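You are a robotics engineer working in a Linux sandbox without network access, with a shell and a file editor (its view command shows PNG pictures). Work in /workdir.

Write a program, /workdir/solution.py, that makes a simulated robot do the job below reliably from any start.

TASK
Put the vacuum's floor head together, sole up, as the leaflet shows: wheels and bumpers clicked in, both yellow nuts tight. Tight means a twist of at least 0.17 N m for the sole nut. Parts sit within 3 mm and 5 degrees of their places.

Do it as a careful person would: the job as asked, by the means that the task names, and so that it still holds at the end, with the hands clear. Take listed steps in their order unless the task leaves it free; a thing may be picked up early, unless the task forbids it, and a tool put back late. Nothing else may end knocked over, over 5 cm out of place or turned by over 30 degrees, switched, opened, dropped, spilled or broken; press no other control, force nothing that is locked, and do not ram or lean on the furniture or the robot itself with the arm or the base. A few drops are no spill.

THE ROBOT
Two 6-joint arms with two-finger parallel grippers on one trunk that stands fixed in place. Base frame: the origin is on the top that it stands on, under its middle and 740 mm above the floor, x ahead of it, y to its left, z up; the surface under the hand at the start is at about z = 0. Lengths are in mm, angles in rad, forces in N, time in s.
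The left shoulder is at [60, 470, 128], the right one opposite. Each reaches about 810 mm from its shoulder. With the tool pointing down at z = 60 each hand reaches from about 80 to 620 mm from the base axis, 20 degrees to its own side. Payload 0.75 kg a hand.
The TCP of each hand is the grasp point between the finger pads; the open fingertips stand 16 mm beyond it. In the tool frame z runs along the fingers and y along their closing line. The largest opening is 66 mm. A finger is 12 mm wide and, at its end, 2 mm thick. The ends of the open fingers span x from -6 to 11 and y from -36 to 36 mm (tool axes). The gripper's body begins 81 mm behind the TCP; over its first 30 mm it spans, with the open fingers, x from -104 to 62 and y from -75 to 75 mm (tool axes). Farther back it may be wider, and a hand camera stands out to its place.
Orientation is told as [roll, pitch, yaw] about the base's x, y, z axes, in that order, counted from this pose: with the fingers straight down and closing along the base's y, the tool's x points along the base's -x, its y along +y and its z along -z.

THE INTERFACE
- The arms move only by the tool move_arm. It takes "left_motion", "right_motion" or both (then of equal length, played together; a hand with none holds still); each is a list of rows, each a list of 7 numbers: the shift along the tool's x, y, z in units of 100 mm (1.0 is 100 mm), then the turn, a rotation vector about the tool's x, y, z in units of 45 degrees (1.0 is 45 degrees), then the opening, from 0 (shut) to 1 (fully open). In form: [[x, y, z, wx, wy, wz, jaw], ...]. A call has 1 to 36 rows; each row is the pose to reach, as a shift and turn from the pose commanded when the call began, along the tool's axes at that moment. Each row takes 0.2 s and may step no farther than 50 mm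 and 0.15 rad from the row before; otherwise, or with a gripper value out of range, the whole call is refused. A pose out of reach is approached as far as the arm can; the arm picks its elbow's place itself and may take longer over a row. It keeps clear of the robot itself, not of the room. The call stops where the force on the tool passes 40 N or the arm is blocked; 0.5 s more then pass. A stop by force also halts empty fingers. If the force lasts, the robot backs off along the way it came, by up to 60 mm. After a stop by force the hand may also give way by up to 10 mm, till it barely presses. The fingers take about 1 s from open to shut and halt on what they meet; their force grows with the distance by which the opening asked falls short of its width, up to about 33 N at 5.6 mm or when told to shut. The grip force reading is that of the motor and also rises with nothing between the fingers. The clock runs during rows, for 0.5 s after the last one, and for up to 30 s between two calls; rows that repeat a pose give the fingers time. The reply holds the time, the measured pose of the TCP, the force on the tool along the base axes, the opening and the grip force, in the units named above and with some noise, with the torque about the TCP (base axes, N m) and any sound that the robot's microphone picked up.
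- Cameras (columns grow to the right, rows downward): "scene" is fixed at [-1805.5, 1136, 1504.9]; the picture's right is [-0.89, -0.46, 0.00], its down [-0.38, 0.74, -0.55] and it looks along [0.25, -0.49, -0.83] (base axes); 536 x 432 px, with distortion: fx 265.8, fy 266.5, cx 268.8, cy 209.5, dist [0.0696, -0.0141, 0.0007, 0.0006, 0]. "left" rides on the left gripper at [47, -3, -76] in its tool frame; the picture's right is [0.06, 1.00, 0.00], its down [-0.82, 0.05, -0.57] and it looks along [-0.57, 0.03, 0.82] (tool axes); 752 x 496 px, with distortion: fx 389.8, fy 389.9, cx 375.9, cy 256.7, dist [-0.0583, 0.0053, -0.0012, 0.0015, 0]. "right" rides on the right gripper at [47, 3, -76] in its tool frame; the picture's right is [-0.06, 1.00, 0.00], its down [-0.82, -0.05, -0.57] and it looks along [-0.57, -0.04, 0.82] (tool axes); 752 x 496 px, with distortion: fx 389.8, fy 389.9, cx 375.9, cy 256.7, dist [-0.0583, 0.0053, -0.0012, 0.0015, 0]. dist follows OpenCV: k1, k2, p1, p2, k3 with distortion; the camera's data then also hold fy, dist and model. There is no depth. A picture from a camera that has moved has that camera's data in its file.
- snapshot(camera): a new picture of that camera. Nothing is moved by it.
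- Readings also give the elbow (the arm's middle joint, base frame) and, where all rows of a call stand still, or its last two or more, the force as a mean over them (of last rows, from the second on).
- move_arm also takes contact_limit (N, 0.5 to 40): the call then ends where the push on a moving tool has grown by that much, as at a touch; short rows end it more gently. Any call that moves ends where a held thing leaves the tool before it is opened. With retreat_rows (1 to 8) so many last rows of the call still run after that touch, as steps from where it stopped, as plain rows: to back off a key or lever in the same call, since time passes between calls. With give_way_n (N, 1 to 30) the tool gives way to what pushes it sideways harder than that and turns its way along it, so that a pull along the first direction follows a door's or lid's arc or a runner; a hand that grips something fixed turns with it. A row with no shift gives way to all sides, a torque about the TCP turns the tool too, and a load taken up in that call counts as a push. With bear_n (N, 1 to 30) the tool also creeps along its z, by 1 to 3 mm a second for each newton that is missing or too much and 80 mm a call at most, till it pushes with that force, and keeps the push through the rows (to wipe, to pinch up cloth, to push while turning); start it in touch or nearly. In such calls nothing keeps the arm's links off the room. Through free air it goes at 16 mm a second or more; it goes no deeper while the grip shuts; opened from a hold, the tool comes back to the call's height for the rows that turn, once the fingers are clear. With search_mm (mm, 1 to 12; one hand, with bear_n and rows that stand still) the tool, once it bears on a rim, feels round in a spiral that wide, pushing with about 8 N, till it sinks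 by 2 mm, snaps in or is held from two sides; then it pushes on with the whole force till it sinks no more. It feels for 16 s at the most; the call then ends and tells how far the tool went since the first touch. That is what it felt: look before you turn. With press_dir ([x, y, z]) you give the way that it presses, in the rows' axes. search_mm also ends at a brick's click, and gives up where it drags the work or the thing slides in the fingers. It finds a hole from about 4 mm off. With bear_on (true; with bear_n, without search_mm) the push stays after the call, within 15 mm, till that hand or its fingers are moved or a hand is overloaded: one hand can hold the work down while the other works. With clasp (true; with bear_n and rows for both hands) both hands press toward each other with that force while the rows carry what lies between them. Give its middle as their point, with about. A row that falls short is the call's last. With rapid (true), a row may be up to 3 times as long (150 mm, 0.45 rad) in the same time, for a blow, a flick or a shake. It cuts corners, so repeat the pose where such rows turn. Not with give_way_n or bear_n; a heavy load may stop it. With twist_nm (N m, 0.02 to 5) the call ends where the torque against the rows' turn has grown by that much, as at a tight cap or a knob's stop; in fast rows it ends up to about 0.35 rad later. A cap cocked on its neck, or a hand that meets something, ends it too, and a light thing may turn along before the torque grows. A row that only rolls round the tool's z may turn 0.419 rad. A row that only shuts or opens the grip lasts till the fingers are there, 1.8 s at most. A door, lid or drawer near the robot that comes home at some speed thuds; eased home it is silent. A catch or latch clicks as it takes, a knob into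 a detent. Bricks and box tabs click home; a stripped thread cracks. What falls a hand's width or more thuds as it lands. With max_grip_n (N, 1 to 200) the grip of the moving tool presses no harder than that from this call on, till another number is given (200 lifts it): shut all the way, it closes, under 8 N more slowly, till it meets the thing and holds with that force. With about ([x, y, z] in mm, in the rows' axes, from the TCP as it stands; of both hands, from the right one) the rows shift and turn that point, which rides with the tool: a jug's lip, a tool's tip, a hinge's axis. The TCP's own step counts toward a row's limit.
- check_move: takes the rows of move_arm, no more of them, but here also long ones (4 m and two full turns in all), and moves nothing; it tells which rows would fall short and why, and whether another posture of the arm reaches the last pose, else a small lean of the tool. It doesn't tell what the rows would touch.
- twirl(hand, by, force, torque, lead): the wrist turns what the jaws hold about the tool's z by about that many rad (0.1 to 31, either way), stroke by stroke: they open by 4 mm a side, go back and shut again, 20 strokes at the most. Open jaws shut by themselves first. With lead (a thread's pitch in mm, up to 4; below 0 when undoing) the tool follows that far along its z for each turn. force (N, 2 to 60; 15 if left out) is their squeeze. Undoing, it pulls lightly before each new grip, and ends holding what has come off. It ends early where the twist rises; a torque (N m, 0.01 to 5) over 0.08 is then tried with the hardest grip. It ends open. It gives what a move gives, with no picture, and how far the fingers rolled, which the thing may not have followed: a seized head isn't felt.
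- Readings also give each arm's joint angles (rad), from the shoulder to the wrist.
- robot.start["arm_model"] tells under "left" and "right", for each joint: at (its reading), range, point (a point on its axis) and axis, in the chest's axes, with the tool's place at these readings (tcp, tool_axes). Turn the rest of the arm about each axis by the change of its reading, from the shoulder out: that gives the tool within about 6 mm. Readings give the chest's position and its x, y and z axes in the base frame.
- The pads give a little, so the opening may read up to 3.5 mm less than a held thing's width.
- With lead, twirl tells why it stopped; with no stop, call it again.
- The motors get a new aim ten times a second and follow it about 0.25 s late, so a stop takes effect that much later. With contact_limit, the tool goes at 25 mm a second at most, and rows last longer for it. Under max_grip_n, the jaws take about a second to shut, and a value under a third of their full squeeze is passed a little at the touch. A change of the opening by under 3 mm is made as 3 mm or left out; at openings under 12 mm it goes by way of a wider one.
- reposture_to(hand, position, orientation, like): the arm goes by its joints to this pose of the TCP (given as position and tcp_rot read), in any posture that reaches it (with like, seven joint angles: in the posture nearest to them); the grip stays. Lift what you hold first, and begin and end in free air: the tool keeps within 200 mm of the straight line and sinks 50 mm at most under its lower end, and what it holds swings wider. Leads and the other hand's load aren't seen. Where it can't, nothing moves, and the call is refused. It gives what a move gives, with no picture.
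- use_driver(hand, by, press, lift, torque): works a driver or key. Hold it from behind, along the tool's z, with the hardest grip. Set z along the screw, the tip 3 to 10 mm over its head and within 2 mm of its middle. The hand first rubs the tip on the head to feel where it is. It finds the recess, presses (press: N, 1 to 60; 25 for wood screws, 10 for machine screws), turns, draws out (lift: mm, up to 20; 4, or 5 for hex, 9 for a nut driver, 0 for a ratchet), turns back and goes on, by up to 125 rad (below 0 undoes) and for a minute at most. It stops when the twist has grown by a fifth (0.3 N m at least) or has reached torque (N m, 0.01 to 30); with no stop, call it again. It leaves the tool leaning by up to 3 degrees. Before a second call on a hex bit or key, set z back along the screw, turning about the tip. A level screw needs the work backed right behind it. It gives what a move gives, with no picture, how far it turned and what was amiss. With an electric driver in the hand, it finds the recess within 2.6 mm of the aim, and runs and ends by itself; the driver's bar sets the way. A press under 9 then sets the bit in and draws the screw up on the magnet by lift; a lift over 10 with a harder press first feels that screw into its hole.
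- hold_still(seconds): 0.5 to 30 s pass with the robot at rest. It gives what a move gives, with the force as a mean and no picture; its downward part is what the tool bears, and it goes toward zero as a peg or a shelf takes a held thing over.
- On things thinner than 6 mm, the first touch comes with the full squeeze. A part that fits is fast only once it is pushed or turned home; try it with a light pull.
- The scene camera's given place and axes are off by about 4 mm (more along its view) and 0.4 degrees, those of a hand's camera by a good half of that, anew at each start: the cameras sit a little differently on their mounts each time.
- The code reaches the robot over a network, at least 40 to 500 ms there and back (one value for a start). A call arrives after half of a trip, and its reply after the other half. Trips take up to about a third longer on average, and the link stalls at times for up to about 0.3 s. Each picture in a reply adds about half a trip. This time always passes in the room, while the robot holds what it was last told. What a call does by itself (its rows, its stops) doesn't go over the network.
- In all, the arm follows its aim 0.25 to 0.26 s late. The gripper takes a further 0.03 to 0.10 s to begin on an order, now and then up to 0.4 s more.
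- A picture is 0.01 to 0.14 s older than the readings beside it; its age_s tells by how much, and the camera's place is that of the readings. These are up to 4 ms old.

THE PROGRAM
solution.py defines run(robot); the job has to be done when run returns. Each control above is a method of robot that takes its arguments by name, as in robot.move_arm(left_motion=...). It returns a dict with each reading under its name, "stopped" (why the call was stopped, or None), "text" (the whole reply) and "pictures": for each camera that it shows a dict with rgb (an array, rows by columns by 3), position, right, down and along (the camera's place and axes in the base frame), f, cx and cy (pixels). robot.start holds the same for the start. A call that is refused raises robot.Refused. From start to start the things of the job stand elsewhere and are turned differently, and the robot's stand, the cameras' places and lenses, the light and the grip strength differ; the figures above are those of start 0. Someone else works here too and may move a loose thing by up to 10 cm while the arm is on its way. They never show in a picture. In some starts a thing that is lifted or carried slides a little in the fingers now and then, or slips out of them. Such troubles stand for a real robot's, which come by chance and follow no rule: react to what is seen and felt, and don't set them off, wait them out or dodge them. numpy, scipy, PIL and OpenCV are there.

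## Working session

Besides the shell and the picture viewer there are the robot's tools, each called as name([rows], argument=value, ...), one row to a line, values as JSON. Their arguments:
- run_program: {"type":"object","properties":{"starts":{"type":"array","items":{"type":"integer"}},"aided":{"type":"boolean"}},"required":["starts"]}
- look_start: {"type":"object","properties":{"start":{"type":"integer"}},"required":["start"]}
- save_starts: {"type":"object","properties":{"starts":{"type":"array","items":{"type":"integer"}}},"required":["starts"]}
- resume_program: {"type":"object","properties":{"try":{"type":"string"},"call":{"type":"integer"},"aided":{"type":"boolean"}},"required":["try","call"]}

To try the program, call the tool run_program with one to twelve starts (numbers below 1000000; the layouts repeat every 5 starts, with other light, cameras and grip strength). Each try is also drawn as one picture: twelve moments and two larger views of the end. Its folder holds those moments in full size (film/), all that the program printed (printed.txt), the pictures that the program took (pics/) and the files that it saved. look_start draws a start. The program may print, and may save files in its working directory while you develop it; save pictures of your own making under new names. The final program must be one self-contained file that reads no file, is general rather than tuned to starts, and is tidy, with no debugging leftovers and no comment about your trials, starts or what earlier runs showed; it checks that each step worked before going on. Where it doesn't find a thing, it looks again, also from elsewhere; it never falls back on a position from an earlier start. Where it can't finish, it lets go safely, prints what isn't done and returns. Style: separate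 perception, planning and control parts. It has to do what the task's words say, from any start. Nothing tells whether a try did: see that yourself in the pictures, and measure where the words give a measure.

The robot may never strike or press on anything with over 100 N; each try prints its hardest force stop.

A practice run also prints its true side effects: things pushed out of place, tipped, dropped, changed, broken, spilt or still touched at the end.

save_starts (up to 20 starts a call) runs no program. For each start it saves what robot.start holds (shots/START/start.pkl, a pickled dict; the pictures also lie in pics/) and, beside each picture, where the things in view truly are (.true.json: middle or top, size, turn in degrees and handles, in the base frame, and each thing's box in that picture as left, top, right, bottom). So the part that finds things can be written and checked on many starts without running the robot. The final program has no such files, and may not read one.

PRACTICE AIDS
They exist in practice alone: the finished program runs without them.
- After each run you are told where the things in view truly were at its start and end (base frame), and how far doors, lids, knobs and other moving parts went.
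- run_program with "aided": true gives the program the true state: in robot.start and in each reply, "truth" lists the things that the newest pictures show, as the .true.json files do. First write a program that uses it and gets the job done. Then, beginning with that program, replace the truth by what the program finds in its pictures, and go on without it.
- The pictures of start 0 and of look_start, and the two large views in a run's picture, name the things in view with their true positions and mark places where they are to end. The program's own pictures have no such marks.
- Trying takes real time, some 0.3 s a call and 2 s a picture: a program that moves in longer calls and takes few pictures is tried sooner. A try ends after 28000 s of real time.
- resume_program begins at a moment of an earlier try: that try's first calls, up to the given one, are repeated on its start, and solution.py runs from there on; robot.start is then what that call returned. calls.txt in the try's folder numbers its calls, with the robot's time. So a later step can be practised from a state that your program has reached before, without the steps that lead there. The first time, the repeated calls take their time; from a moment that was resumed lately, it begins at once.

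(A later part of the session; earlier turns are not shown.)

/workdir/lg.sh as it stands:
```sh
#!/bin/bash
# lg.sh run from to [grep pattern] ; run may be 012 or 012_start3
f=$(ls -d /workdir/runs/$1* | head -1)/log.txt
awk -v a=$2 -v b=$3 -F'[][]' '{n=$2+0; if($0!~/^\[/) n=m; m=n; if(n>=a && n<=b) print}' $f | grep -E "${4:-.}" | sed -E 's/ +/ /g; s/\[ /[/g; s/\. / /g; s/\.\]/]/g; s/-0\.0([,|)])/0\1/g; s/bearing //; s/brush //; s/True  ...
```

run_program(starts=[33,34,35,36,37,38,39,40,41,42], aided=true)

```text
start 33: the program ran to its end; ended at 1593 s after 953 calls; force stops 0; side effects: none; picture: runs/029_start33/film.png
truly, at the start (base frame, mm): floor head shell middle [206.0, 28.0, 18.0], turned -103.0 degrees; brush roll middle [127.0, 235.0, 26.0], turned -1.0 degrees; sole plate middle [157.0, -241.0, 19.0], turned -7.0 degrees; floor head leaflet middle [447.0, 3.0, 133.0], turned -87.0 degrees; yellow tea towel middle [454.0, 401.0, 28.0], its own corners [[438.0, 371.0, 1.0], [396.0, 317.0, 8.0], [480.0, 339.0, 1.0], [473.0, 569.0, 1.0]], 21% lying open; brush roll tray middle [129.0, 280.0, 15.0], turned -91.0 degrees; sole plate tray middle [155.0, -260.0, 11.0], turned -97.0 degrees; orange t-shirt middle [424.0, -354.0, 35.0], its own corners (two of the hem, then the upper outer ends) [[322.0, -374.0, 2.0], [415.0, -390.0, 2.0], [498.0, -423.0, 3.0], [388.0, -259.0, 1.0]], the middle of its top edge [527.0, -322.0, 9.0], 23% lying open
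truly, at the end (base frame, mm): floor head shell middle [194.0, 24.0, 18.0], turned -107.0 degrees; bearing block middle [129.0, -68.0, 19.0], turned 73.0 degrees; bearing block middle [191.0, 136.0, 19.0], turned -107.0 degrees; brush roll middle [161.0, 34.0, 22.0], turned -107.0 degrees; sole plate middle [182.0, 28.0, 31.0], turned -107.0 degrees; rear wheel middle [254.0, 120.0, 25.0], turned -107.0 degrees; sole nut middle [238.0, 65.0, 32.0], turned 12.0 degrees; rubber bumper middle [93.0, -55.0, 20.0], turned -108.0 degrees; sole nut middle [207.0, -34.0, 32.0], turned 13.0 degrees; rubber bumper middle [155.0, 146.0, 20.0], turned 73.0 degrees; sole plate tray middle [155.0, -260.0, 11.0], turned -97.0 degrees; brush roll tray middle [129.0, 280.0, 15.0], turned -91.0 degrees; orange t-shirt middle [424.0, -354.0, 35.0], its own corners (two of the hem, then the upper outer ends) [[322.0, -374.0, 2.0], [415.0, -390.0, 2.0], [498.0, -423.0, 3.0], [388.0, -259.0, 1.0]], the middle of its top edge [527.0, -322.0, 9.0], 23% lying open; yellow tea towel middle [454.0, 401.0, 28.0], its own corners [[438.0, 371.0, 1.0], [396.0, 317.0, 8.0], [480.0, 339.0, 1.0], [473.0, 569.0, 1.0]], 21% lying open; floor head leaflet middle [447.0, 3.0, 133.0], turned -87.0 degrees
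52 SHIFT shell 50
55 Trying again, as the shell doesn't show where it was.
90 Trying again, as DROP bearing block.
134 SLIDE brush roll
162 SLIDE wheel
210 SHIFT shell 45
213 Trying again, as the shell doesn't show where it was.
269 SHIFT shell 32
272 Trying again, as the shell doesn't show where it was.
399 SHIFT bumper 98
406 Trying again, as the bumper has been moved.
453 SHIFT sole plate 41
458 Trying again, as the sole plate has been moved.
696 The nut took a twist of 0.28 N m.
719 Trying again, as DROP nut.
933 The nut took a twist of 0.29 N m.
953 The floor head is put together.

start 34: the program ran to its end; ended at 27 s after 93 calls; force stops 0; side effects: none; picture: runs/029_start34/film.png
truly, at the start (base frame, mm): floor head shell middle [205.0, 9.0, 18.0], turned -81.0 degrees; brush roll middle [146.0, 236.0, 26.0], turned 5.0 degrees; sole plate middle [124.0, -244.0, 19.0], turned 3.0 degrees; rubber bumper middle [249.0, 325.0, 16.0], turned -85.0 degrees; floor head leaflet middle [440.0, 55.0, 133.0], turned -86.0 degrees; brush roll tray middle [142.0, 281.0, 15.0], turned -85.0 degrees; sole plate tray middle [125.0, -263.0, 11.0], turned -87.0 degrees; yellow tea towel middle [454.0, 401.0, 28.0], its own corners [[438.0, 371.0, 1.0], [396.0, 317.0, 8.0], [480.0, 339.0, 1.0], [473.0, 569.0, 1.0]], 21% lying open; orange t-shirt middle [424.0, -354.0, 35.0], its own corners (two of the hem, then the upper outer ends) [[322.0, -374.0, 2.0], [415.0, -390.0, 2.0], [498.0, -423.0, 3.0], [388.0, -259.0, 1.0]], the middle of its top edge [527.0, -322.0, 9.0], 23% lying open
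truly, at the end (base frame, mm): floor head shell middle [205.0, 9.0, 18.0], turned -81.0 degrees; brush roll middle [146.0, 236.0, 26.0], turned 5.0 degrees; sole plate middle [124.0, -244.0, 19.0], turned 3.0 degrees; sole nut middle [188.0, -328.0, 11.0], turned 93.0 degrees; rubber bumper middle [249.0, 325.0, 16.0], turned -85.0 degrees; brush roll tray middle [142.0, 281.0, 15.0], turned -85.0 degrees; yellow tea towel middle [454.0, 401.0, 28.0], its own corners [[438.0, 371.0, 1.0], [396.0, 317.0, 8.0], [480.0, 339.0, 1.0], [473.0, 569.0, 1.0]], 21% lying open; floor head leaflet middle [440.0, 55.0, 133.0], turned -86.0 degrees; sole plate tray middle [125.0, -263.0, 11.0], turned -87.0 degrees
85 No bearing block was found.
93 Not in place or not fast: bearing block, bearing block, brush roll, wheel, wheel, bumper, bumper, sole plate,

start 35: the program ran to its end; ended at 2319 s after 1052 calls; force stops 0; side effects: none; picture: runs/029_start35/film.png
truly, at the start (base frame, mm): floor head shell middle [162.0, -5.0, 18.0], turned -88.0 degrees; brush roll middle [141.0, 234.0, 26.0], turned 3.0 degrees; sole plate middle [164.0, -252.0, 19.0], turned 0.0 degrees; rubber bumper middle [247.0, 318.0, 16.0], turned -87.0 degrees; floor head leaflet middle [464.0, 52.0, 133.0], turned -85.0 degrees; yellow tea towel middle [454.0, 400.0, 28.0], its own corners [[438.0, 371.0, 1.0], [396.0, 317.0, 8.0], [480.0, 339.0, 1.0], [473.0, 569.0, 1.0]], 21% lying open; sole plate tray middle [164.0, -271.0, 11.0], turned -90.0 degrees; brush roll tray middle [139.0, 278.0, 15.0], turned -87.0 degrees; orange t-shirt middle [424.0, -354.0, 35.0], its own corners (two of the hem, then the upper outer ends) [[322.0, -375.0, 2.0], [415.0, -391.0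, 2.0], [498.0, -423.0, 3.0], [387.0, -259.0, 1.0]], the middle of its top edge [527.0, -322.0, 9.0], 23% lying open
truly, at the end (base frame, mm): floor head shell middle [162.0, -6.0, 18.0], turned -88.0 degrees; bearing block middle [130.0, -114.0, 19.0], turned 92.0 degrees; bearing block middle [123.0, 99.0, 19.0], turned -88.0 degrees; brush roll middle [127.0, -8.0, 22.0], turned -88.0 degrees; sole plate middle [149.0, -7.0, 31.0], turned -88.0 degrees; rear wheel middle [188.0, 104.0, 25.0], turned -88.0 degrees; rear wheel middle [194.0, -114.0, 25.0], turned 92.0 degrees; rubber bumper middle [91.0, -113.0, 20.0], turned -87.0 degrees; sole nut middle [223.0, -340.0, 11.0], turned 93.0 degrees; rubber bumper middle [85.0, 97.0, 20.0], turned -88.0 degrees; sole plate tray middle [164.0, -271.0, 11.0], turned -90.0 degrees; brush roll tray middle [138.0, 279.0, 15.0], turned -87.0 degrees; orange t-shirt middle [424.0, -354.0, 35.0], its own corners (two of the hem, then the upper outer ends) [[322.0, -375.0, 2.0], [415.0, -391.0, 2.0], [498.0, -423.0, 3.0], [387.0, -259.0, 1.0]], the middle of its top edge [527.0, -322.0, 9.0], 23% lying open; yellow tea towel middle [454.0, 400.0, 28.0], its own corners [[438.0, 371.0, 1.0], [396.0, 317.0, 8.0], [480.0, 339.0, 1.0], [473.0, 569.0, 1.0]], 21% lying open; floor head leaflet middle [464.0, 52.0, 133.0], turned -85.0 degrees
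42 SHIFT bearing block 62
47 Trying again, as the bearing block has been moved.
197 Trying again, as DROP wheel.
270 SHIFT shell 53
273 Trying again, as the shell doesn't show where it was.
324 SHIFT shell 84
327 Trying again, as the bumper has slid, or the shell has been moved.
409 SHIFT sole plate 56
414 Trying again, as the sole plate has been moved.
457 SHIFT shell 33
460 Trying again, as the shell doesn't show where it was.
493 Trying again, as the shell doesn't show where it was.
548 Trying again, as the shell doesn't show where it was.
581 Trying again, as the shell doesn't show where it was.
638 Trying again, as the shell doesn't show where it was.
671 Trying again, as the shell doesn't show where it was.
728 Trying again, as the shell doesn't show where it was.
761 Trying again, as the shell doesn't show where it was.
818 Trying again, as the shell doesn't show where it was.
851 Trying again, as the shell doesn't show where it was.
908 Trying again, as the shell doesn't show where it was.
941 Trying again, as the shell doesn't show where it was.
997 Trying again, as the shell doesn't show where it was.
1030 Trying again, as the shell doesn't show where it was.
1052 Not in place or not fast: nut, nut.

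start 36: the program ran to its end; ended at 1510 s after 864 calls; force stops 0; side effects: none; picture: runs/029_start36/film.png
truly, at the start (base frame, mm): floor head shell middle [171.0, 28.0, 18.0], turned -96.0 degrees; brush roll middle [142.0, 233.0, 26.0], turned 1.0 degrees; sole plate middle [137.0, -230.0, 19.0], turned 7.0 degrees; orange t-shirt middle [424.0, -354.0, 35.0], its own corners (two of the hem, then the upper outer ends) [[322.0, -375.0, 2.0], [415.0, -391.0, 2.0], [498.0, -423.0, 3.0], [387.0, -259.0, 1.0]], the middle of its top edge [527.0, -322.0, 9.0], 23% lying open; yellow tea towel middle [454.0, 400.0, 28.0], its own corners [[438.0, 371.0, 1.0], [396.0, 317.0, 8.0], [480.0, 339.0, 1.0], [473.0, 569.0, 1.0]], 21% lying open; brush roll tray middle [140.0, 278.0, 15.0], turned -89.0 degrees; floor head leaflet middle [447.0, 14.0, 133.0], turned -94.0 degrees; sole plate tray middle [139.0, -248.0, 11.0], turned -83.0 degrees
truly, at the end (base frame, mm): floor head shell middle [155.0, 31.0, 18.0], turned -99.0 degrees; bearing block middle [102.0, -68.0, 19.0], turned 81.0 degrees; bearing block middle [137.0, 143.0, 19.0], turned -99.0 degrees; brush roll middle [120.0, 37.0, 22.0], turned -99.0 degrees; sole plate middle [143.0, 34.0, 31.0], turned -99.0 degrees; rear wheel middle [202.0, 134.0, 25.0], turned -99.0 degrees; rear wheel middle [166.0, -81.0, 25.0], turned 81.0 degrees; sole nut middle [192.0, 78.0, 32.0], turned -15.0 degrees; rubber bumper middle [65.0, -60.0, 20.0], turned -100.0 degrees; sole nut middle [176.0, -25.0, 32.0], turned 51.0 degrees; rubber bumper middle [99.0, 147.0, 20.0], turned -99.0 degrees; brush roll tray middle [139.0, 279.0, 15.0], turned -88.0 degrees; sole plate tray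 middle [139.0, -248.0, 11.0], turned -83.0 degrees; orange t-shirt middle [424.0, -354.0, 35.0], its own corners (two of the hem, then the upper outer ends) [[322.0, -375.0, 2.0], [415.0, -391.0, 2.0], [498.0, -423.0, 3.0], [387.0, -259.0, 1.0]], the middle of its top edge [527.0, -322.0, 9.0], 23% lying open; yellow tea towel middle [454.0, 400.0, 28.0], its own corners [[438.0, 371.0, 1.0], [396.0, 317.0, 8.0], [480.0, 339.0, 1.0], [473.0, 569.0, 1.0]], 21% lying open; floor head leaflet middle [447.0, 14.0, 133.0], turned -94.0 degrees
54 Trying again, as DROP bearing block.
131 Trying again, as DROP brush roll.
174 Trying again, as DROP wheel.
248 SLIDE wheel
325 SHIFT bumper 71
332 Trying again, as the bumper has been moved.
396 SLIDE sole plate
610 The nut took a twist of 0.20 N m.
618 SHIFT nut 35
625 Trying again, as the nut has been moved.
844 The nut took a twist of 0.28 N m.
864 The floor head is put together.

start 37: the program ran to its end; ended at 2375 s after 1047 calls; force stops 0; side effects: none; picture: runs/029_start37/film.png
truly, at the start (base frame, mm): floor head shell middle [167.0, 7.0, 18.0], turned -97.0 degrees; brush roll middle [134.0, 233.0, 26.0], turned 2.0 degrees; sole plate middle [170.0, -249.0, 19.0], turned -3.0 degrees; rubber bumper middle [242.0, 316.0, 16.0], turned -88.0 degrees; floor head leaflet middle [470.0, 63.0, 133.0], turned -90.0 degrees; yellow tea towel middle [454.0, 400.0, 28.0], its own corners [[438.0, 371.0, 1.0], [396.0, 317.0, 8.0], [480.0, 339.0, 1.0], [473.0, 569.0, 1.0]], 21% lying open; brush roll tray middle [133.0, 278.0, 15.0], turned -88.0 degrees; sole plate tray middle [169.0, -267.0, 11.0], turned -93.0 degrees; orange t-shirt middle [424.0, -354.0, 35.0], its own corners (two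 of the hem, then the upper outer ends) [[322.0, -375.0, 2.0], [415.0, -391.0, 2.0], [498.0, -423.0, 3.0], [387.0, -259.0, 1.0]], the middle of its top edge [527.0, -322.0, 9.0], 23% lying open
truly, at the end (base frame, mm): floor head shell middle [166.0, 8.0, 18.0], turned -97.0 degrees; bearing block middle [118.0, -94.0, 19.0], turned 83.0 degrees; bearing block middle [144.0, 119.0, 19.0], turned -97.0 degrees; brush roll middle [131.0, 12.0, 22.0], turned -97.0 degrees; sole plate middle [154.0, 10.0, 31.0], turned -96.0 degrees; rear wheel middle [208.0, 113.0, 25.0], turned -97.0 degrees; rear wheel middle [182.0, -103.0, 25.0], turned 83.0 degrees; rubber bumper middle [81.0, -87.0, 20.0], turned -96.0 degrees; sole nut middle [225.0, -338.0, 11.0], turned 87.0 degrees; rubber bumper middle [105.0, 121.0, 20.0], turned -96.0 degrees; sole plate tray middle [169.0, -267.0, 11.0], turned -93.0 degrees; brush roll tray middle [132.0, 278.0, 15.0], turned -88.0 degrees; orange t-shirt middle [424.0, -354.0, 35.0], its own corners (two of the hem, then the upper outer ends) [[322.0, -375.0, 2.0], [415.0, -391.0, 2.0], [498.0, -423.0, 3.0], [387.0, -259.0, 1.0]], the middle of its top edge [527.0, -322.0, 9.0], 23% lying open; yellow tea towel middle [454.0, 400.0, 28.0], its own corners [[438.0, 371.0, 1.0], [396.0, 317.0, 8.0], [480.0, 339.0, 1.0], [473.0, 569.0, 1.0]], 21% lying open; floor head leaflet middle [470.0, 63.0, 133.0], turned -90.0 degrees
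52 SLIDE bearing block
80 SHIFT shell 82
84 Trying again, as the bearing block has slid, or the shell has been moved.
122 SHIFT brush roll 38
127 Trying again, as the brush roll is no longer where it was.
142 Trying again, as the brush roll has been moved.
237 Trying again, as DROP wheel.
307 Trying again, as DROP bumper.
408 SHIFT sole plate 98
414 Trying again, as the sole plate has been moved.
458 SHIFT shell 84
461 Trying again, as the shell doesn't show where it was.
494 Trying again, as the shell doesn't show where it was.
548 Trying again, as the shell doesn't show where it was.
581 Trying again, as the shell doesn't show where it was.
635 Trying again, as the shell doesn't show where it was.
668 Trying again, as the shell doesn't show where it was.
724 Trying again, as the shell doesn't show where it was.
757 Trying again, as the shell doesn't show where it was.
815 Trying again, as the shell doesn't show where it was.
848 Trying again, as the shell doesn't show where it was.
904 Trying again, as the shell doesn't show where it was.
937 Trying again, as the shell doesn't show where it was.
992 Trying again, as the shell doesn't show where it was.
1025 Trying again, as the shell doesn't show where it was.
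1047 Not in place or not fast: nut, nut.

start 38: the program ran to its end; ended at 1526 s after 925 calls; force stops 0; side effects: none; picture: runs/029_start38/film.png
truly, at the start (base frame, mm): floor head shell middle [206.0, 28.0, 18.0], turned -103.0 degrees; brush roll middle [128.0, 235.0, 26.0], turned -2.0 degrees; sole plate middle [157.0, -242.0, 19.0], turned -7.0 degrees; rubber bumper middle [240.0, 312.0, 16.0], turned -92.0 degrees; floor head leaflet middle [447.0, 3.0, 133.0], turned -87.0 degrees; yellow tea towel middle [454.0, 400.0, 28.0], its own corners [[438.0, 371.0, 1.0], [396.0, 317.0, 8.0], [480.0, 339.0, 1.0], [473.0, 569.0, 1.0]], 21% lying open; brush roll tray middle [129.0, 280.0, 15.0], turned -92.0 degrees; sole plate tray middle [154.0, -260.0, 11.0], turned -97.0 degrees; orange t-shirt middle [424.0, -354.0, 35.0], its own corners (two of the hem, then the upper outer ends) [[322.0, -375.0, 2.0], [415.0, -391.0, 2.0], [498.0, -423.0, 3.0], [387.0, -259.0, 1.0]], the middle of its top edge [527.0, -322.0, 9.0], 23% lying open
truly, at the end (base frame, mm): floor head shell middle [193.0, 27.0, 18.0], turned -108.0 degrees; bearing block middle [125.0, -64.0, 19.0], turned 71.0 degrees; bearing block middle [194.0, 139.0, 19.0], turned -108.0 degrees; brush roll middle [160.0, 37.0, 22.0], turned -109.0 degrees; sole plate middle [182.0, 31.0, 31.0], turned -108.0 degrees; rear wheel middle [256.0, 121.0, 25.0], turned -108.0 degrees; sole nut middle [238.0, 67.0, 32.0], turned 5.0 degrees; rubber bumper middle [91.0, -50.0, 20.0], turned -109.0 degrees; sole nut middle [205.0, -32.0, 32.0], turned 30.0 degrees; rubber bumper middle [157.0, 149.0, 20.0], turned -109.0 degrees; sole plate tray middle [155.0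, -260.0, 11.0], turned -97.0 degrees; brush roll tray middle [127.0, 280.0, 15.0], turned -91.0 degrees; orange t-shirt middle [424.0, -354.0, 35.0], its own corners (two of the hem, then the upper outer ends) [[322.0, -375.0, 2.0], [415.0, -391.0, 2.0], [498.0, -423.0, 3.0], [387.0, -259.0, 1.0]], the middle of its top edge [527.0, -322.0, 9.0], 23% lying open; yellow tea towel middle [454.0, 400.0, 28.0], its own corners [[438.0, 371.0, 1.0], [396.0, 317.0, 8.0], [480.0, 339.0, 1.0], [473.0, 569.0, 1.0]], 21% lying open; floor head leaflet middle [447.0, 3.0, 133.0], turned -87.0 degrees
52 SLIDE bearing block
107 SHIFT shell 60
110 Trying again, as the shell doesn't show where it was.
144 SHIFT shell 75
147 Trying again, as the shell doesn't show where it was.
202 SHIFT shell 65
205 Trying again, as the shell doesn't show where it was.
244 SHIFT bumper 38
249 Trying again, as the bumper has been moved.
292 SHIFT bumper 73
299 Trying again, as the bumper is no longer where it was.
384 SHIFT sole plate 78
390 Trying again, as the sole plate has been moved.
435 Trying again, as DROP nut.
651 The nut took a twist of 0.23 N m.
666 Trying again, as the nut has been moved.
905 The nut took a twist of 0.24 N m.
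925 The floor head is put together.

start 39: the program ran to its end; ended at 3026 s after 1348 calls; force stops 0; side effects: none; picture: runs/029_start39/film.png
truly, at the start (base frame, mm): floor head shell middle [205.0, 9.0, 18.0], turned -81.0 degrees; brush roll middle [146.0, 236.0, 26.0], turned 5.0 degrees; sole plate middle [124.0, -244.0, 19.0], turned 3.0 degrees; floor head leaflet middle [440.0, 55.0, 133.0], turned -86.0 degrees; yellow tea towel middle [454.0, 400.0, 28.0], its own corners [[438.0, 371.0, 1.0], [396.0, 317.0, 8.0], [480.0, 339.0, 1.0], [473.0, 569.0, 1.0]], 21% lying open; orange t-shirt middle [424.0, -354.0, 35.0], its own corners (two of the hem, then the upper outer ends) [[322.0, -375.0, 2.0], [415.0, -391.0, 2.0], [498.0, -423.0, 3.0], [387.0, -259.0, 1.0]], the middle of its top edge [527.0, -322.0, 9.0], 23% lying open; sole plate tray middle [124.0, -263.0, 11.0], turned -87.0 degrees; brush roll tray middle [142.0, 281.0, 15.0], turned -85.0 degrees
truly, at the end (base frame, mm): floor head shell middle [191.0, 1.0, 18.0], turned -86.0 degrees; bearing block middle [164.0, -108.0, 19.0], turned 94.0 degrees; bearing block middle [147.0, 106.0, 19.0], turned -86.0 degrees; brush roll middle [156.0, -1.0, 22.0], turned -86.0 degrees; sole plate middle [178.0, 2.0, 31.0], turned -86.0 degrees; rear wheel middle [228.0, -105.0, 25.0], turned 94.0 degrees; rear wheel middle [212.0, 112.0, 25.0], turned -85.0 degrees; rubber bumper middle [125.0, -109.0, 20.0], turned -86.0 degrees; sole nut middle [224.0, -48.0, 32.0], turned 18.0 degrees; rubber bumper middle [110.0, 101.0, 20.0], turned -86.0 degrees; brush roll tray middle [142.0, 283.0, 15.0], turned -85.0 degrees; sole plate tray middle [124.0, -263.0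, 11.0], turned -87.0 degrees; orange t-shirt middle [424.0, -354.0, 35.0], its own corners (two of the hem, then the upper outer ends) [[322.0, -375.0, 2.0], [415.0, -391.0, 2.0], [498.0, -423.0, 3.0], [387.0, -259.0, 1.0]], the middle of its top edge [527.0, -322.0, 9.0], 23% lying open; yellow tea towel middle [454.0, 400.0, 28.0], its own corners [[438.0, 371.0, 1.0], [396.0, 317.0, 8.0], [480.0, 339.0, 1.0], [473.0, 569.0, 1.0]], 21% lying open; floor head leaflet middle [440.0, 55.0, 133.0], turned -86.0 degrees
85 SHIFT shell 40
111 Trying again, as the shell doesn't show where it was.
160 SHIFT shell 53
163 Trying again, as the shell doesn't show where it was.
189 SHIFT wheel 63
240 Trying again, as the wheel has been moved.
258 Trying again, as DROP wheel.
314 Trying again, as DROP bumper.
387 Trying again, as DROP bumper.
445 SHIFT shell 65
448 Trying again, as the shell doesn't show where it was.
481 SLIDE nut
686 The nut took a twist of 0.25 N m.
707 SHIFT shell 53
710 Trying again, as the shell doesn't show where it was.
743 Trying again, as the shell doesn't show where it was.
799 Trying again, as the shell doesn't show where it was.
832 Trying again, as the shell doesn't show where it was.
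888 Trying again, as the shell doesn't show where it was.
921 Trying again, as the shell doesn't show where it was.
976 Trying again, as the shell doesn't show where it was.
1009 Trying again, as the shell doesn't show where it was.
1055 Trying again, as the nut is no longer where it was.
1115 Trying again, as the nut is no longer where it was.
1205 Trying again, as the shell doesn't show where it was.
1238 Trying again, as the shell doesn't show where it was.
1293 Trying again, as the shell doesn't show where it was.
1326 Trying again, as the shell doesn't show where it was.
1348 Not in place or not fast: nut.

start 40: the program ran to its end; ended at 1462 s after 865 calls; force stops 0; side effects: none; picture: runs/029_start40/film.png
truly, at the start (base frame, mm): floor head shell middle [162.0, -5.0, 18.0], turned -88.0 degrees; brush roll middle [141.0, 234.0, 26.0], turned 3.0 degrees; sole plate middle [164.0, -252.0, 19.0], turned 0.0 degrees; sole nut middle [224.0, -339.0, 11.0], turned 90.0 degrees; floor head leaflet middle [464.0, 52.0, 133.0], turned -85.0 degrees; yellow tea towel middle [454.0, 400.0, 28.0], its own corners [[438.0, 371.0, 1.0], [396.0, 317.0, 8.0], [480.0, 339.0, 1.0], [473.0, 569.0, 1.0]], 21% lying open; sole plate tray middle [164.0, -271.0, 11.0], turned -90.0 degrees; brush roll tray middle [139.0, 278.0, 15.0], turned -87.0 degrees; orange t-shirt middle [424.0, -354.0, 35.0], its own corners (two of the hem, then the upper outer ends) [[322.0, -375.0, 2.0], [415.0, -391.0, 2.0], [498.0, -423.0, 3.0], [387.0, -259.0, 1.0]], the middle of its top edge [527.0, -322.0, 9.0], 23% lying open
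truly, at the end (base frame, mm): floor head shell middle [142.0, -4.0, 18.0], turned -94.0 degrees; bearing block middle [114.0, 104.0, 19.0], turned -94.0 degrees; bearing block middle [100.0, -109.0, 19.0], turned -94.0 degrees; brush roll middle [108.0, -2.0, 22.0], turned -94.0 degrees; sole plate middle [130.0, -3.0, 31.0], turned -94.0 degrees; rear wheel middle [179.0, 102.0, 25.0], turned -94.0 degrees; rear wheel middle [164.0, -115.0, 25.0], turned 86.0 degrees; sole nut middle [175.0, 46.0, 32.0], turned 27.0 degrees; rubber bumper middle [62.0, -104.0, 20.0], turned -95.0 degrees; sole nut middle [168.0, -58.0, 32.0], turned 35.0 degrees; rubber bumper middle [76.0, 105.0, 20.0], turned -94.0 degrees; sole plate tray middle [164.0, -271.0, 11.0], turned -90.0 degrees; brush roll tray middle [138.0, 279.0, 15.0], turned -87.0 degrees; orange t-shirt middle [424.0, -354.0, 35.0], its own corners (two of the hem, then the upper outer ends) [[322.0, -375.0, 2.0], [415.0, -391.0, 2.0], [498.0, -423.0, 3.0], [387.0, -259.0, 1.0]], the middle of its top edge [527.0, -322.0, 9.0], 23% lying open; yellow tea towel middle [454.0, 400.0, 28.0], its own corners [[438.0, 371.0, 1.0], [396.0, 317.0, 8.0], [480.0, 339.0, 1.0], [473.0, 569.0, 1.0]], 21% lying open; floor head leaflet middle [464.0, 52.0, 133.0], turned -85.0 degrees
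42 SHIFT bearing block 65
47 Trying again, as the bearing block is no longer where it was.
100 SHIFT shell 27
180 Trying again, as DROP wheel.
254 Trying again, as DROP wheel.
360 SLIDE bumper
390 SHIFT sole plate 74
395 Trying again, as the sole plate has been moved.
641 The nut took a twist of 0.27 N m.
649 SHIFT nut 44
656 Trying again, as the nut has been moved.
845 The nut took a twist of 0.30 N m.
865 The floor head is put together.

start 41: the program ran to its end; ended at 1930 s after 1088 calls; force stops 0; side effects: none; picture: runs/029_start41/film.png
truly, at the start (base frame, mm): floor head shell middle [171.0, 28.0, 18.0], turned -96.0 degrees; brush roll middle [142.0, 233.0, 26.0], turned 1.0 degrees; sole plate middle [137.0, -230.0, 19.0], turned 7.0 degrees; orange t-shirt middle [424.0, -354.0, 35.0], its own corners (two of the hem, then the upper outer ends) [[322.0, -375.0, 2.0], [415.0, -391.0, 2.0], [498.0, -423.0, 3.0], [387.0, -259.0, 1.0]], the middle of its top edge [527.0, -322.0, 9.0], 23% lying open; yellow tea towel middle [454.0, 400.0, 28.0], its own corners [[438.0, 371.0, 1.0], [396.0, 317.0, 8.0], [480.0, 339.0, 1.0], [473.0, 569.0, 1.0]], 21% lying open; brush roll tray middle [140.0, 278.0, 15.0], turned -89.0 degrees; floor head leaflet middle [447.0, 14.0, 133.0], turned -94.0 degrees; sole plate tray middle [139.0, -248.0, 11.0], turned -83.0 degrees
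truly, at the end (base frame, mm): floor head shell middle [155.0, 30.0, 18.0], turned -97.0 degrees; bearing block middle [106.0, -72.0, 19.0], turned 83.0 degrees; bearing block middle [132.0, 140.0, 19.0], turned -97.0 degrees; brush roll middle [120.0, 34.0, 22.0], turned -97.0 degrees; sole plate middle [143.0, 33.0, 31.0], turned -97.0 degrees; rear wheel middle [197.0, 135.0, 25.0], turned -97.0 degrees; rear wheel middle [171.0, -81.0, 25.0], turned -97.0 degrees; sole nut middle [191.0, 78.0, 32.0], turned -17.0 degrees; rubber bumper middle [70.0, -65.0, 20.0], turned -98.0 degrees; sole nut middle [178.0, -25.0, 32.0], turned 37.0 degrees; rubber bumper middle [95.0, 143.0, 20.0], turned -98.0 degrees; brush roll tray middle [140.0, 279.0, 15.0], turned -89.0 degrees; sole plate tray middle [139.0, -248.0, 11.0], turned -83.0 degrees; orange t-shirt middle [424.0, -354.0, 35.0], its own corners (two of the hem, then the upper outer ends) [[322.0, -375.0, 2.0], [415.0, -391.0, 2.0], [498.0, -423.0, 3.0], [387.0, -259.0, 1.0]], the middle of its top edge [527.0, -322.0, 9.0], 23% lying open; yellow tea towel middle [454.0, 400.0, 28.0], its own corners [[438.0, 371.0, 1.0], [396.0, 317.0, 8.0], [480.0, 339.0, 1.0], [473.0, 569.0, 1.0]], 21% lying open; floor head leaflet middle [447.0, 14.0, 133.0], turned -94.0 degrees
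55 Trying again, as DROP bearing block.
100 SLIDE bearing block
128 Trying again, as DROP brush roll.
170 Trying again, as DROP wheel.
233 Trying again, as DROP wheel.
292 SLIDE bumper
295 Trying again, as the bumper has slid, or the shell has been moved.
441 SLIDE bumper
489 SLIDE sole plate
521 SLIDE nut
526 Trying again, as the nut has slid, or the shell has been moved.
713 The nut took a twist of 0.28 N m.
735 Trying again, as DROP nut.
979 The nut took a twist of 0.07 N m.
1068 The nut took a twist of 0.23 N m.
1088 The floor head is put together.

start 42: the program ran to its end; ended at 2084 s after 1007 calls; force stops 0; side effects: none; picture: runs/029_start42/film.png
truly, at the start (base frame, mm): floor head shell middle [167.0, 7.0, 18.0], turned -97.0 degrees; brush roll middle [134.0, 233.0, 26.0], turned 2.0 degrees; sole plate middle [170.0, -249.0, 19.0], turned -3.0 degrees; rubber bumper middle [242.0, 316.0, 16.0], turned -88.0 degrees; floor head leaflet middle [470.0, 63.0, 133.0], turned -90.0 degrees; yellow tea towel middle [454.0, 400.0, 28.0], its own corners [[438.0, 371.0, 1.0], [396.0, 317.0, 8.0], [480.0, 339.0, 1.0], [473.0, 569.0, 1.0]], 21% lying open; sole plate tray middle [169.0, -267.0, 11.0], turned -93.0 degrees; brush roll tray middle [133.0, 278.0, 15.0], turned -88.0 degrees; orange t-shirt middle [424.0, -354.0, 35.0], its own corners (two of the hem, then the upper outer ends) [[322.0, -375.0, 2.0], [415.0, -391.0, 2.0], [498.0, -423.0, 3.0], [387.0, -259.0, 1.0]], the middle of its top edge [527.0, -322.0, 9.0], 23% lying open
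truly, at the end (base frame, mm): floor head shell middle [146.0, 7.0, 18.0], turned -104.0 degrees; bearing block middle [138.0, 120.0, 19.0], turned -104.0 degrees; bearing block middle [85.0, -88.0, 19.0], turned 76.0 degrees; brush roll middle [112.0, 17.0, 22.0], turned -104.0 degrees; sole plate middle [134.0, 11.0, 31.0], turned -104.0 degrees; rear wheel middle [201.0, 106.0, 25.0], turned -104.0 degrees; rear wheel middle [148.0, -105.0, 25.0], turned 76.0 degrees; sole nut middle [162.0, -50.0, 32.0], turned -2.0 degrees; sole nut middle [187.0, 51.0, 32.0], turned 29.0 degrees; rubber bumper middle [100.0, 127.0, 20.0], turned -104.0 degrees; sole plate tray middle [169.0, -267.0, 11.0], turned -93.0 degrees; brush roll tray middle [133.0, 280.0, 15.0], turned -89.0 degrees; orange t-shirt middle [424.0, -354.0, 35.0], its own corners (two of the hem, then the upper outer ends) [[322.0, -375.0, 2.0], [415.0, -391.0, 2.0], [498.0, -423.0, 3.0], [387.0, -259.0, 1.0]], the middle of its top edge [527.0, -322.0, 9.0], 23% lying open; yellow tea towel middle [454.0, 400.0, 28.0], its own corners [[438.0, 371.0, 1.0], [396.0, 317.0, 8.0], [480.0, 339.0, 1.0], [473.0, 569.0, 1.0]], 21% lying open; floor head leaflet middle [470.0, 63.0, 133.0], turned -90.0 degrees
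53 SHIFT shell 26
56 Trying again, as the shell doesn't show where it was.
170 Trying again, as DROP bearing block.
224 SLIDE brush roll
256 Trying again, as DROP wheel.
319 Trying again, as DROP wheel.
383 Trying again, as DROP bumper.
453 SHIFT bumper 80
460 Trying again, as the bumper is no longer where it was.
523 Trying again, as DROP sole plate.
561 SHIFT nut 64
566 Trying again, as the nut has been moved.
803 The nut took a twist of 0.26 N m.
825 SLIDE nut
987 The nut took a twist of 0.27 N m.
1007 The floor head is put together.
```

```bash
cd /workdir && ls runs | tail -15 && ./lg.sh 029_start34 0 93 | head -150
```

```text
027_start29
027_start30
027_start31
027_start32
028_start27
029_start33
029_start34
029_start35
029_start36
029_start37
029_start38
029_start39
029_start40
029_start41
029_start42
[1] repo l 0 t=1 [283.9 212.8 300.2] F [-1 1 -4] Tz -0.06 gap 65.9 0.0 
[3] move l 12 t=4 [230.1 321.6 172.4] F [4 -3 2] Tz 0.02 gap 65.9 0.1 
[4] repo r 0 t=5 [290.9 11.2 179.3] F [-1 -4 -8] Tz -0.03 gap 65.9 0.0 
[6] move r 9 t=8 [177.5 37.3 201.4] F [5 16 12] Tz -0.09 gap 65.9 0.1 
[7] discover shell [1.02, 1.04, 0.38, 0.18, 0.09, 0.22] ['(139.4,15.4,0|0,0.0,-82.2)'] 12.9s
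[9] REFUSED move_arm row 1 steps farther than a row can; nothing moved
[11] REFUSED move_arm row 1 steps farther than a row can; nothing moved
[13] REFUSED move_arm row 1 steps farther than a row can; nothing moved
[15] REFUSED move_arm row 1 steps farther than a row can; nothing moved
[17] REFUSED move_arm row 1 steps farther than a row can; nothing moved
[19] REFUSED move_arm row 1 steps farther than a row can; nothing moved
[21] REFUSED move_arm row 1 steps farther than a row can; nothing moved
[23] REFUSED move_arm row 1 steps farther than a row can; nothing moved
[25] REFUSED move_arm row 1 steps farther than a row can; nothing moved
[27] REFUSED move_arm row 1 steps farther than a row can; nothing moved
[29] REFUSED move_arm row 1 steps farther than a row can; nothing moved
[29] === FIT block (-107, 0, 4) real 31s [0 0 0 0 0 0] [1.36 -0.01 0.32 2.14 2.08 1.23]
[31] REFUSED move_arm row 1 steps farther than a row can; nothing moved
[33] REFUSED move_arm row 1 steps farther than a row can; nothing moved
[35] REFUSED move_arm row 1 steps farther than a row can; nothing moved
[37] REFUSED move_arm row 1 steps farther than a row can; nothing moved
[39] REFUSED move_arm row 1 steps farther than a row can; nothing moved
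[41] REFUSED move_arm row 1 steps farther than a row can; nothing moved
[43] REFUSED move_arm row 1 steps farther than a row can; nothing moved
[45] REFUSED move_arm row 1 steps farther than a row can; nothing moved
[47] REFUSED move_arm row 1 steps farther than a row can; nothing moved
[49] REFUSED move_arm row 1 steps farther than a row can; nothing moved
[51] REFUSED move_arm row 1 steps farther than a row can; nothing moved
[53] REFUSED move_arm row 1 steps farther than a row can; nothing moved
[55] REFUSED move_arm row 1 steps farther than a row can; nothing moved
[57] REFUSED move_arm row 1 steps farther than a row can; nothing moved
[59] REFUSED move_arm row 1 steps farther than a row can; nothing moved
[61] REFUSED move_arm row 1 steps farther than a row can; nothing moved
[63] REFUSED move_arm row 1 steps farther than a row can; nothing moved
[65] REFUSED move_arm row 1 steps farther than a row can; nothing moved
[67] REFUSED move_arm row 1 steps farther than a row can; nothing moved
[69] REFUSED move_arm row 1 steps farther than a row can; nothing moved
[71] REFUSED move_arm row 1 steps farther than a row can; nothing moved
[73] REFUSED move_arm row 1 steps farther than a row can; nothing moved
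[75] REFUSED move_arm row 1 steps farther than a row can; nothing moved
[77] REFUSED move_arm row 1 steps farther than a row can; nothing moved
[79] REFUSED move_arm row 1 steps farther than a row can; nothing moved
[81] REFUSED move_arm row 1 steps farther than a row can; nothing moved
[83] REFUSED move_arm row 1 steps farther than a row can; nothing moved
[85] REFUSED move_arm row 1 steps farther than a row can; nothing moved
[85] PRINT No block was found.
[87] REFUSED move_arm row 1 steps farther than a row can; nothing moved
[89] move l 5 t=26 [228.7 321.2 172 ] F [2 -3 1] Tz 0.0 gap 65.9 0.0 
[91] REFUSED move_arm row 1 steps farther than a row can; nothing moved
[93] REFUSED move_arm row 1 steps farther than a row can; nothing moved
[93] PRINT Not in place or not fast: block, bearing block, roll, wheel, wheel, bumper, bumper, sole plate, nut, nut.
[93] END real 48s cpu 7s
```

```bash
cd /workdir && wc -l src/*.py && cat src/f_control.py
```

```text
  220 src/a_geometry.py
  199 src/b_parts.py
  282 src/c_picture.py
  406 src/d_world.py
  243 src/e_planning.py
  166 src/f_control.py
  459 src/g_job.py
 1975 total
# ======================================================================================
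# Control: moving soft arms with friction to where the world says that they have to be
# ======================================================================================

class Mishap(Exception):
    """A step didn't come out as it should."""


class Arm:
    """Sag and friction leave each joint short of its order, so orders lead the wanted angles."""

    STIFFNESS = np.array([43, 265, 227, 78, 37, 10.4]) * 1000

    def __init__(self, robot, world, side):
        self.robot, self.world, self.side = robot, world, side
        self.hand = world.hands[side]
        self.kinematics = self.hand.kinematics
        self.opening, self.partner, self.trims = min(self.hand.gap, WIDEST), None, np.zeros((2, 6))
        self.order, self.adrift = self.kinematics.forward(self.joints), True

    @property
    def joints(self):
        return self.hand.joints.read

    @property
    def tool(self):
        return self.hand.tool.place

    @property
    def load(self):
        return next((thing for thing in self.world.things if thing.parent is self.hand.tool), None)

    def lead(self, joints, ways=0):
        """By how much an order has to lead for each joint to get there going up (1), down (-1), or to stay (0)."""
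        upper, fore, _ = self.kinematics.lengths
        forearm = fore * np.sin(joints[1] + joints[2])
        reach = upper * np.sin(joints[1]) + forearm
        lean = np.sin(joints[1] + joints[2] + joints[4])
        sag = np.array([0, 0.0029 * reach, 0.0012 * forearm, 0, 0.6 * lean, 0]) * DEG
        friction = np.array([0.12, 0.12 + 0.0022 * reach, 0.35, 0.14, 0.12, 0.13]) * DEG
        return ways * friction - sag + (1 + ways) / 2 * self.trims[0] + (1 - ways) / 2 * self.trims[1]

    def rows(self, orders):
        rows, before = [], np.zeros(3)
        for joints in orders:
            step = offset(self.order, self.kinematics.forward(joints))
            before = min(step[3:], step[3:] - 2 * np.pi * unit(step[3:]), key=lambda v: np.linalg.norm(v - before))
            rows.append([*map(float, step[:3] / 100), *map(float, before / (45 * DEG)), self.opening / WIDEST])
        return rows

    def allows(self, path):
        some = path[np.unique(np.linspace(0, len(path) - 1, 30).round().astype(int))]
        try:
            return "fall short" not in self.robot.check_move(**{self.side + "_motion": self.rows(some)})["text"]
        except self.robot.Refused:
            return False

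    def play(self, rows, order):
        """Plays rows that end at this order. A stop makes both arms hold whatever pose they have."""
        try:
            reply = self.robot.move_arm(**{self.side + "_motion": rows})
        except self.robot.Refused as refusal:
            raise Mishap(f"the {self.side} arm refused a move: {refusal}") from None
        self.world.follow(reply)
        self.order = order
        if reply["stopped"] or "out of reach" in reply["text"]:
            for arm in (self, self.partner):
                arm.order, arm.adrift = arm.kinematics.forward(arm.joints + arm.lead(arm.joints)), True
            raise Mishap(f"the {self.side} arm: {reply['stopped'] or 'out of reach'}")
        return reply

    def send(self, orders):
        for first in range(0, len(orders), 36):
            batch = orders[first:first + 36]
            self.play(self.rows(batch), self.kinematics.forward(batch[-1]))

    def anchor(self):
        """Rows count from the pose last ordered; this makes that pose known again. It needs free air."""
        tool = self.kinematics.forward(self.joints + self.lead(self.joints))
        angles = Rotation.from_matrix(tool[:3, :3] @ FINGERS_DOWN).as_euler("xyz")
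        try:
            self.world.follow(self.robot.reposture_to(hand=self.side, position=tool[:3, 3].tolist(),
                                                      orientation=angles.tolist(), like=self.hand.posture))
            self.order, self.adrift = tool, False
        except self.robot.Refused:
            self.adrift = True

    def follow(self, path, least=0.02 * DEG):
        """Moves along joint readings and ends with an order that pulls no further; tells which way each joint went."""
        orders, reached, ways = [], self.joints, np.zeros(6)
        for joints in path:
            moving = np.abs(joints - reached) > least
            ways, reached = np.where(moving, np.sign(joints - reached), ways), np.where(moving, joints, reached)
            orders.append(joints + self.lead(joints, ways))
        self.send(orders + orders[-1:] * 2 + [path[-1] + self.lead(path[-1])])
        return ways

    def underside(self):
        """Points of the fingers and of what they hold, in the tool's axes."""
        fingers, load = finger_points(np.eye(4), max(self.hand.gap, self.opening)), self.load
        return fingers if load is None else np.vstack([fingers, apply(load.local, load.kind.shape.points[::4])])

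    def route_to(self, goal):
        return next((path for path in routes(self.hand, goal, self.underside()) if self.allows(path)), None)

    def rise(self):
        """Goes up into free air, as straight as the joints allow."""
        above = aloft(self.tool, self.underside())
        if not alike(self.tool, above, 3, 1):
            self.follow(np.minimum(line_of_joints(self.hand, self.tool, above, 8), self.kinematics.LIMITS[:, 1]))
        if self.adrift:
            self.anchor()

    def travel(self, goal):
        if self.adrift:
            self.rise()
        path = self.route_to(goal)
        if path is None:
            raise Mishap(f"the {self.side} arm has no way to {goal[:3, 3].round()}")
        self.follow(path)

    def take_turn(self):
        """Has the other arm leave the middle of the table."""
        if not alike(self.partner.tool, rest_pose(self.partner.side), 30, 20):
            self.partner.travel(rest_pose(self.partner.side))
        return self

    def glide(self, goal, stride=8):
        self.follow(line_of_joints(self.hand, self.tool, goal, stride))

    def settle(self, joints, within, point=TIPS):
        """Nudges the joints that are off until a point of the tool is so near its goal; height counts less."""
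        rates = self.kinematics.rates(joints, point) * np.array([1, 1, 0.4, 25, 25, 60])[:, None]
        trims, errors = self.trims, []
        for count in range(16):
            errors.append(np.linalg.norm(rates @ (joints - self.joints)))
            if errors[-1] < within * (1 + 0.08 * count):
                return
            if count > 5 and min(errors[-7:]) > 2.5:
                self.trims = trims
                raise Mishap(f"something is in the way of the {self.side} hand")
            ways = self.follow([joints], least=0.4 * within / np.linalg.norm(rates, axis=0))
            short = np.clip(joints - self.joints, -0.3 * DEG, 0.3 * DEG)
            self.trims = np.clip(self.trims + 0.25 * short * [ways > 0, ways < 0], -0.9 * DEG, 0.9 * DEG)

    def bear_down(self, joints, force):
        """Presses the fingertips down from these joint readings, and keeps pressing."""
        bend = -force * self.kinematics.rates(joints, TIPS)[2] / self.STIFFNESS
        first, last = self.kinematics.solve(self.order), joints + self.lead(joints) + bend
        self.send([first + share * wrap(last - first) for share in (0.4, 0.7, 1, 1, 1, 1, 1)])

    def roll(self, angle, pace):
        """Rolls the tool alone to this reading of its last joint; tells the twist that it is left with, in N m."""
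        by = angle - self.kinematics.solve(self.order)[5]
        count = int(abs(by) / pace) + 1
        rows = [[0, 0, 0, 0, 0, float(by * min(1, row / count) / (45 * DEG)), self.opening / WIDEST]
                for row in range(1, count + 3)]
        reply = self.play(rows, nudged(self.order, by * np.eye(6)[5]))
        by_lag = (angle - self.joints[5]) * self.STIFFNESS[5] / 1000
        return (by_lag - self.tool[:3, 2] @ reply[self.side + "_ft_torque"]) / 2

    def set_jaws(self, opening):
        self.opening = float(np.clip(opening, 0, WIDEST))
        self.play([[0, 0, 0, 0, 0, 0, self.opening / WIDEST]] * 2, self.order)
```

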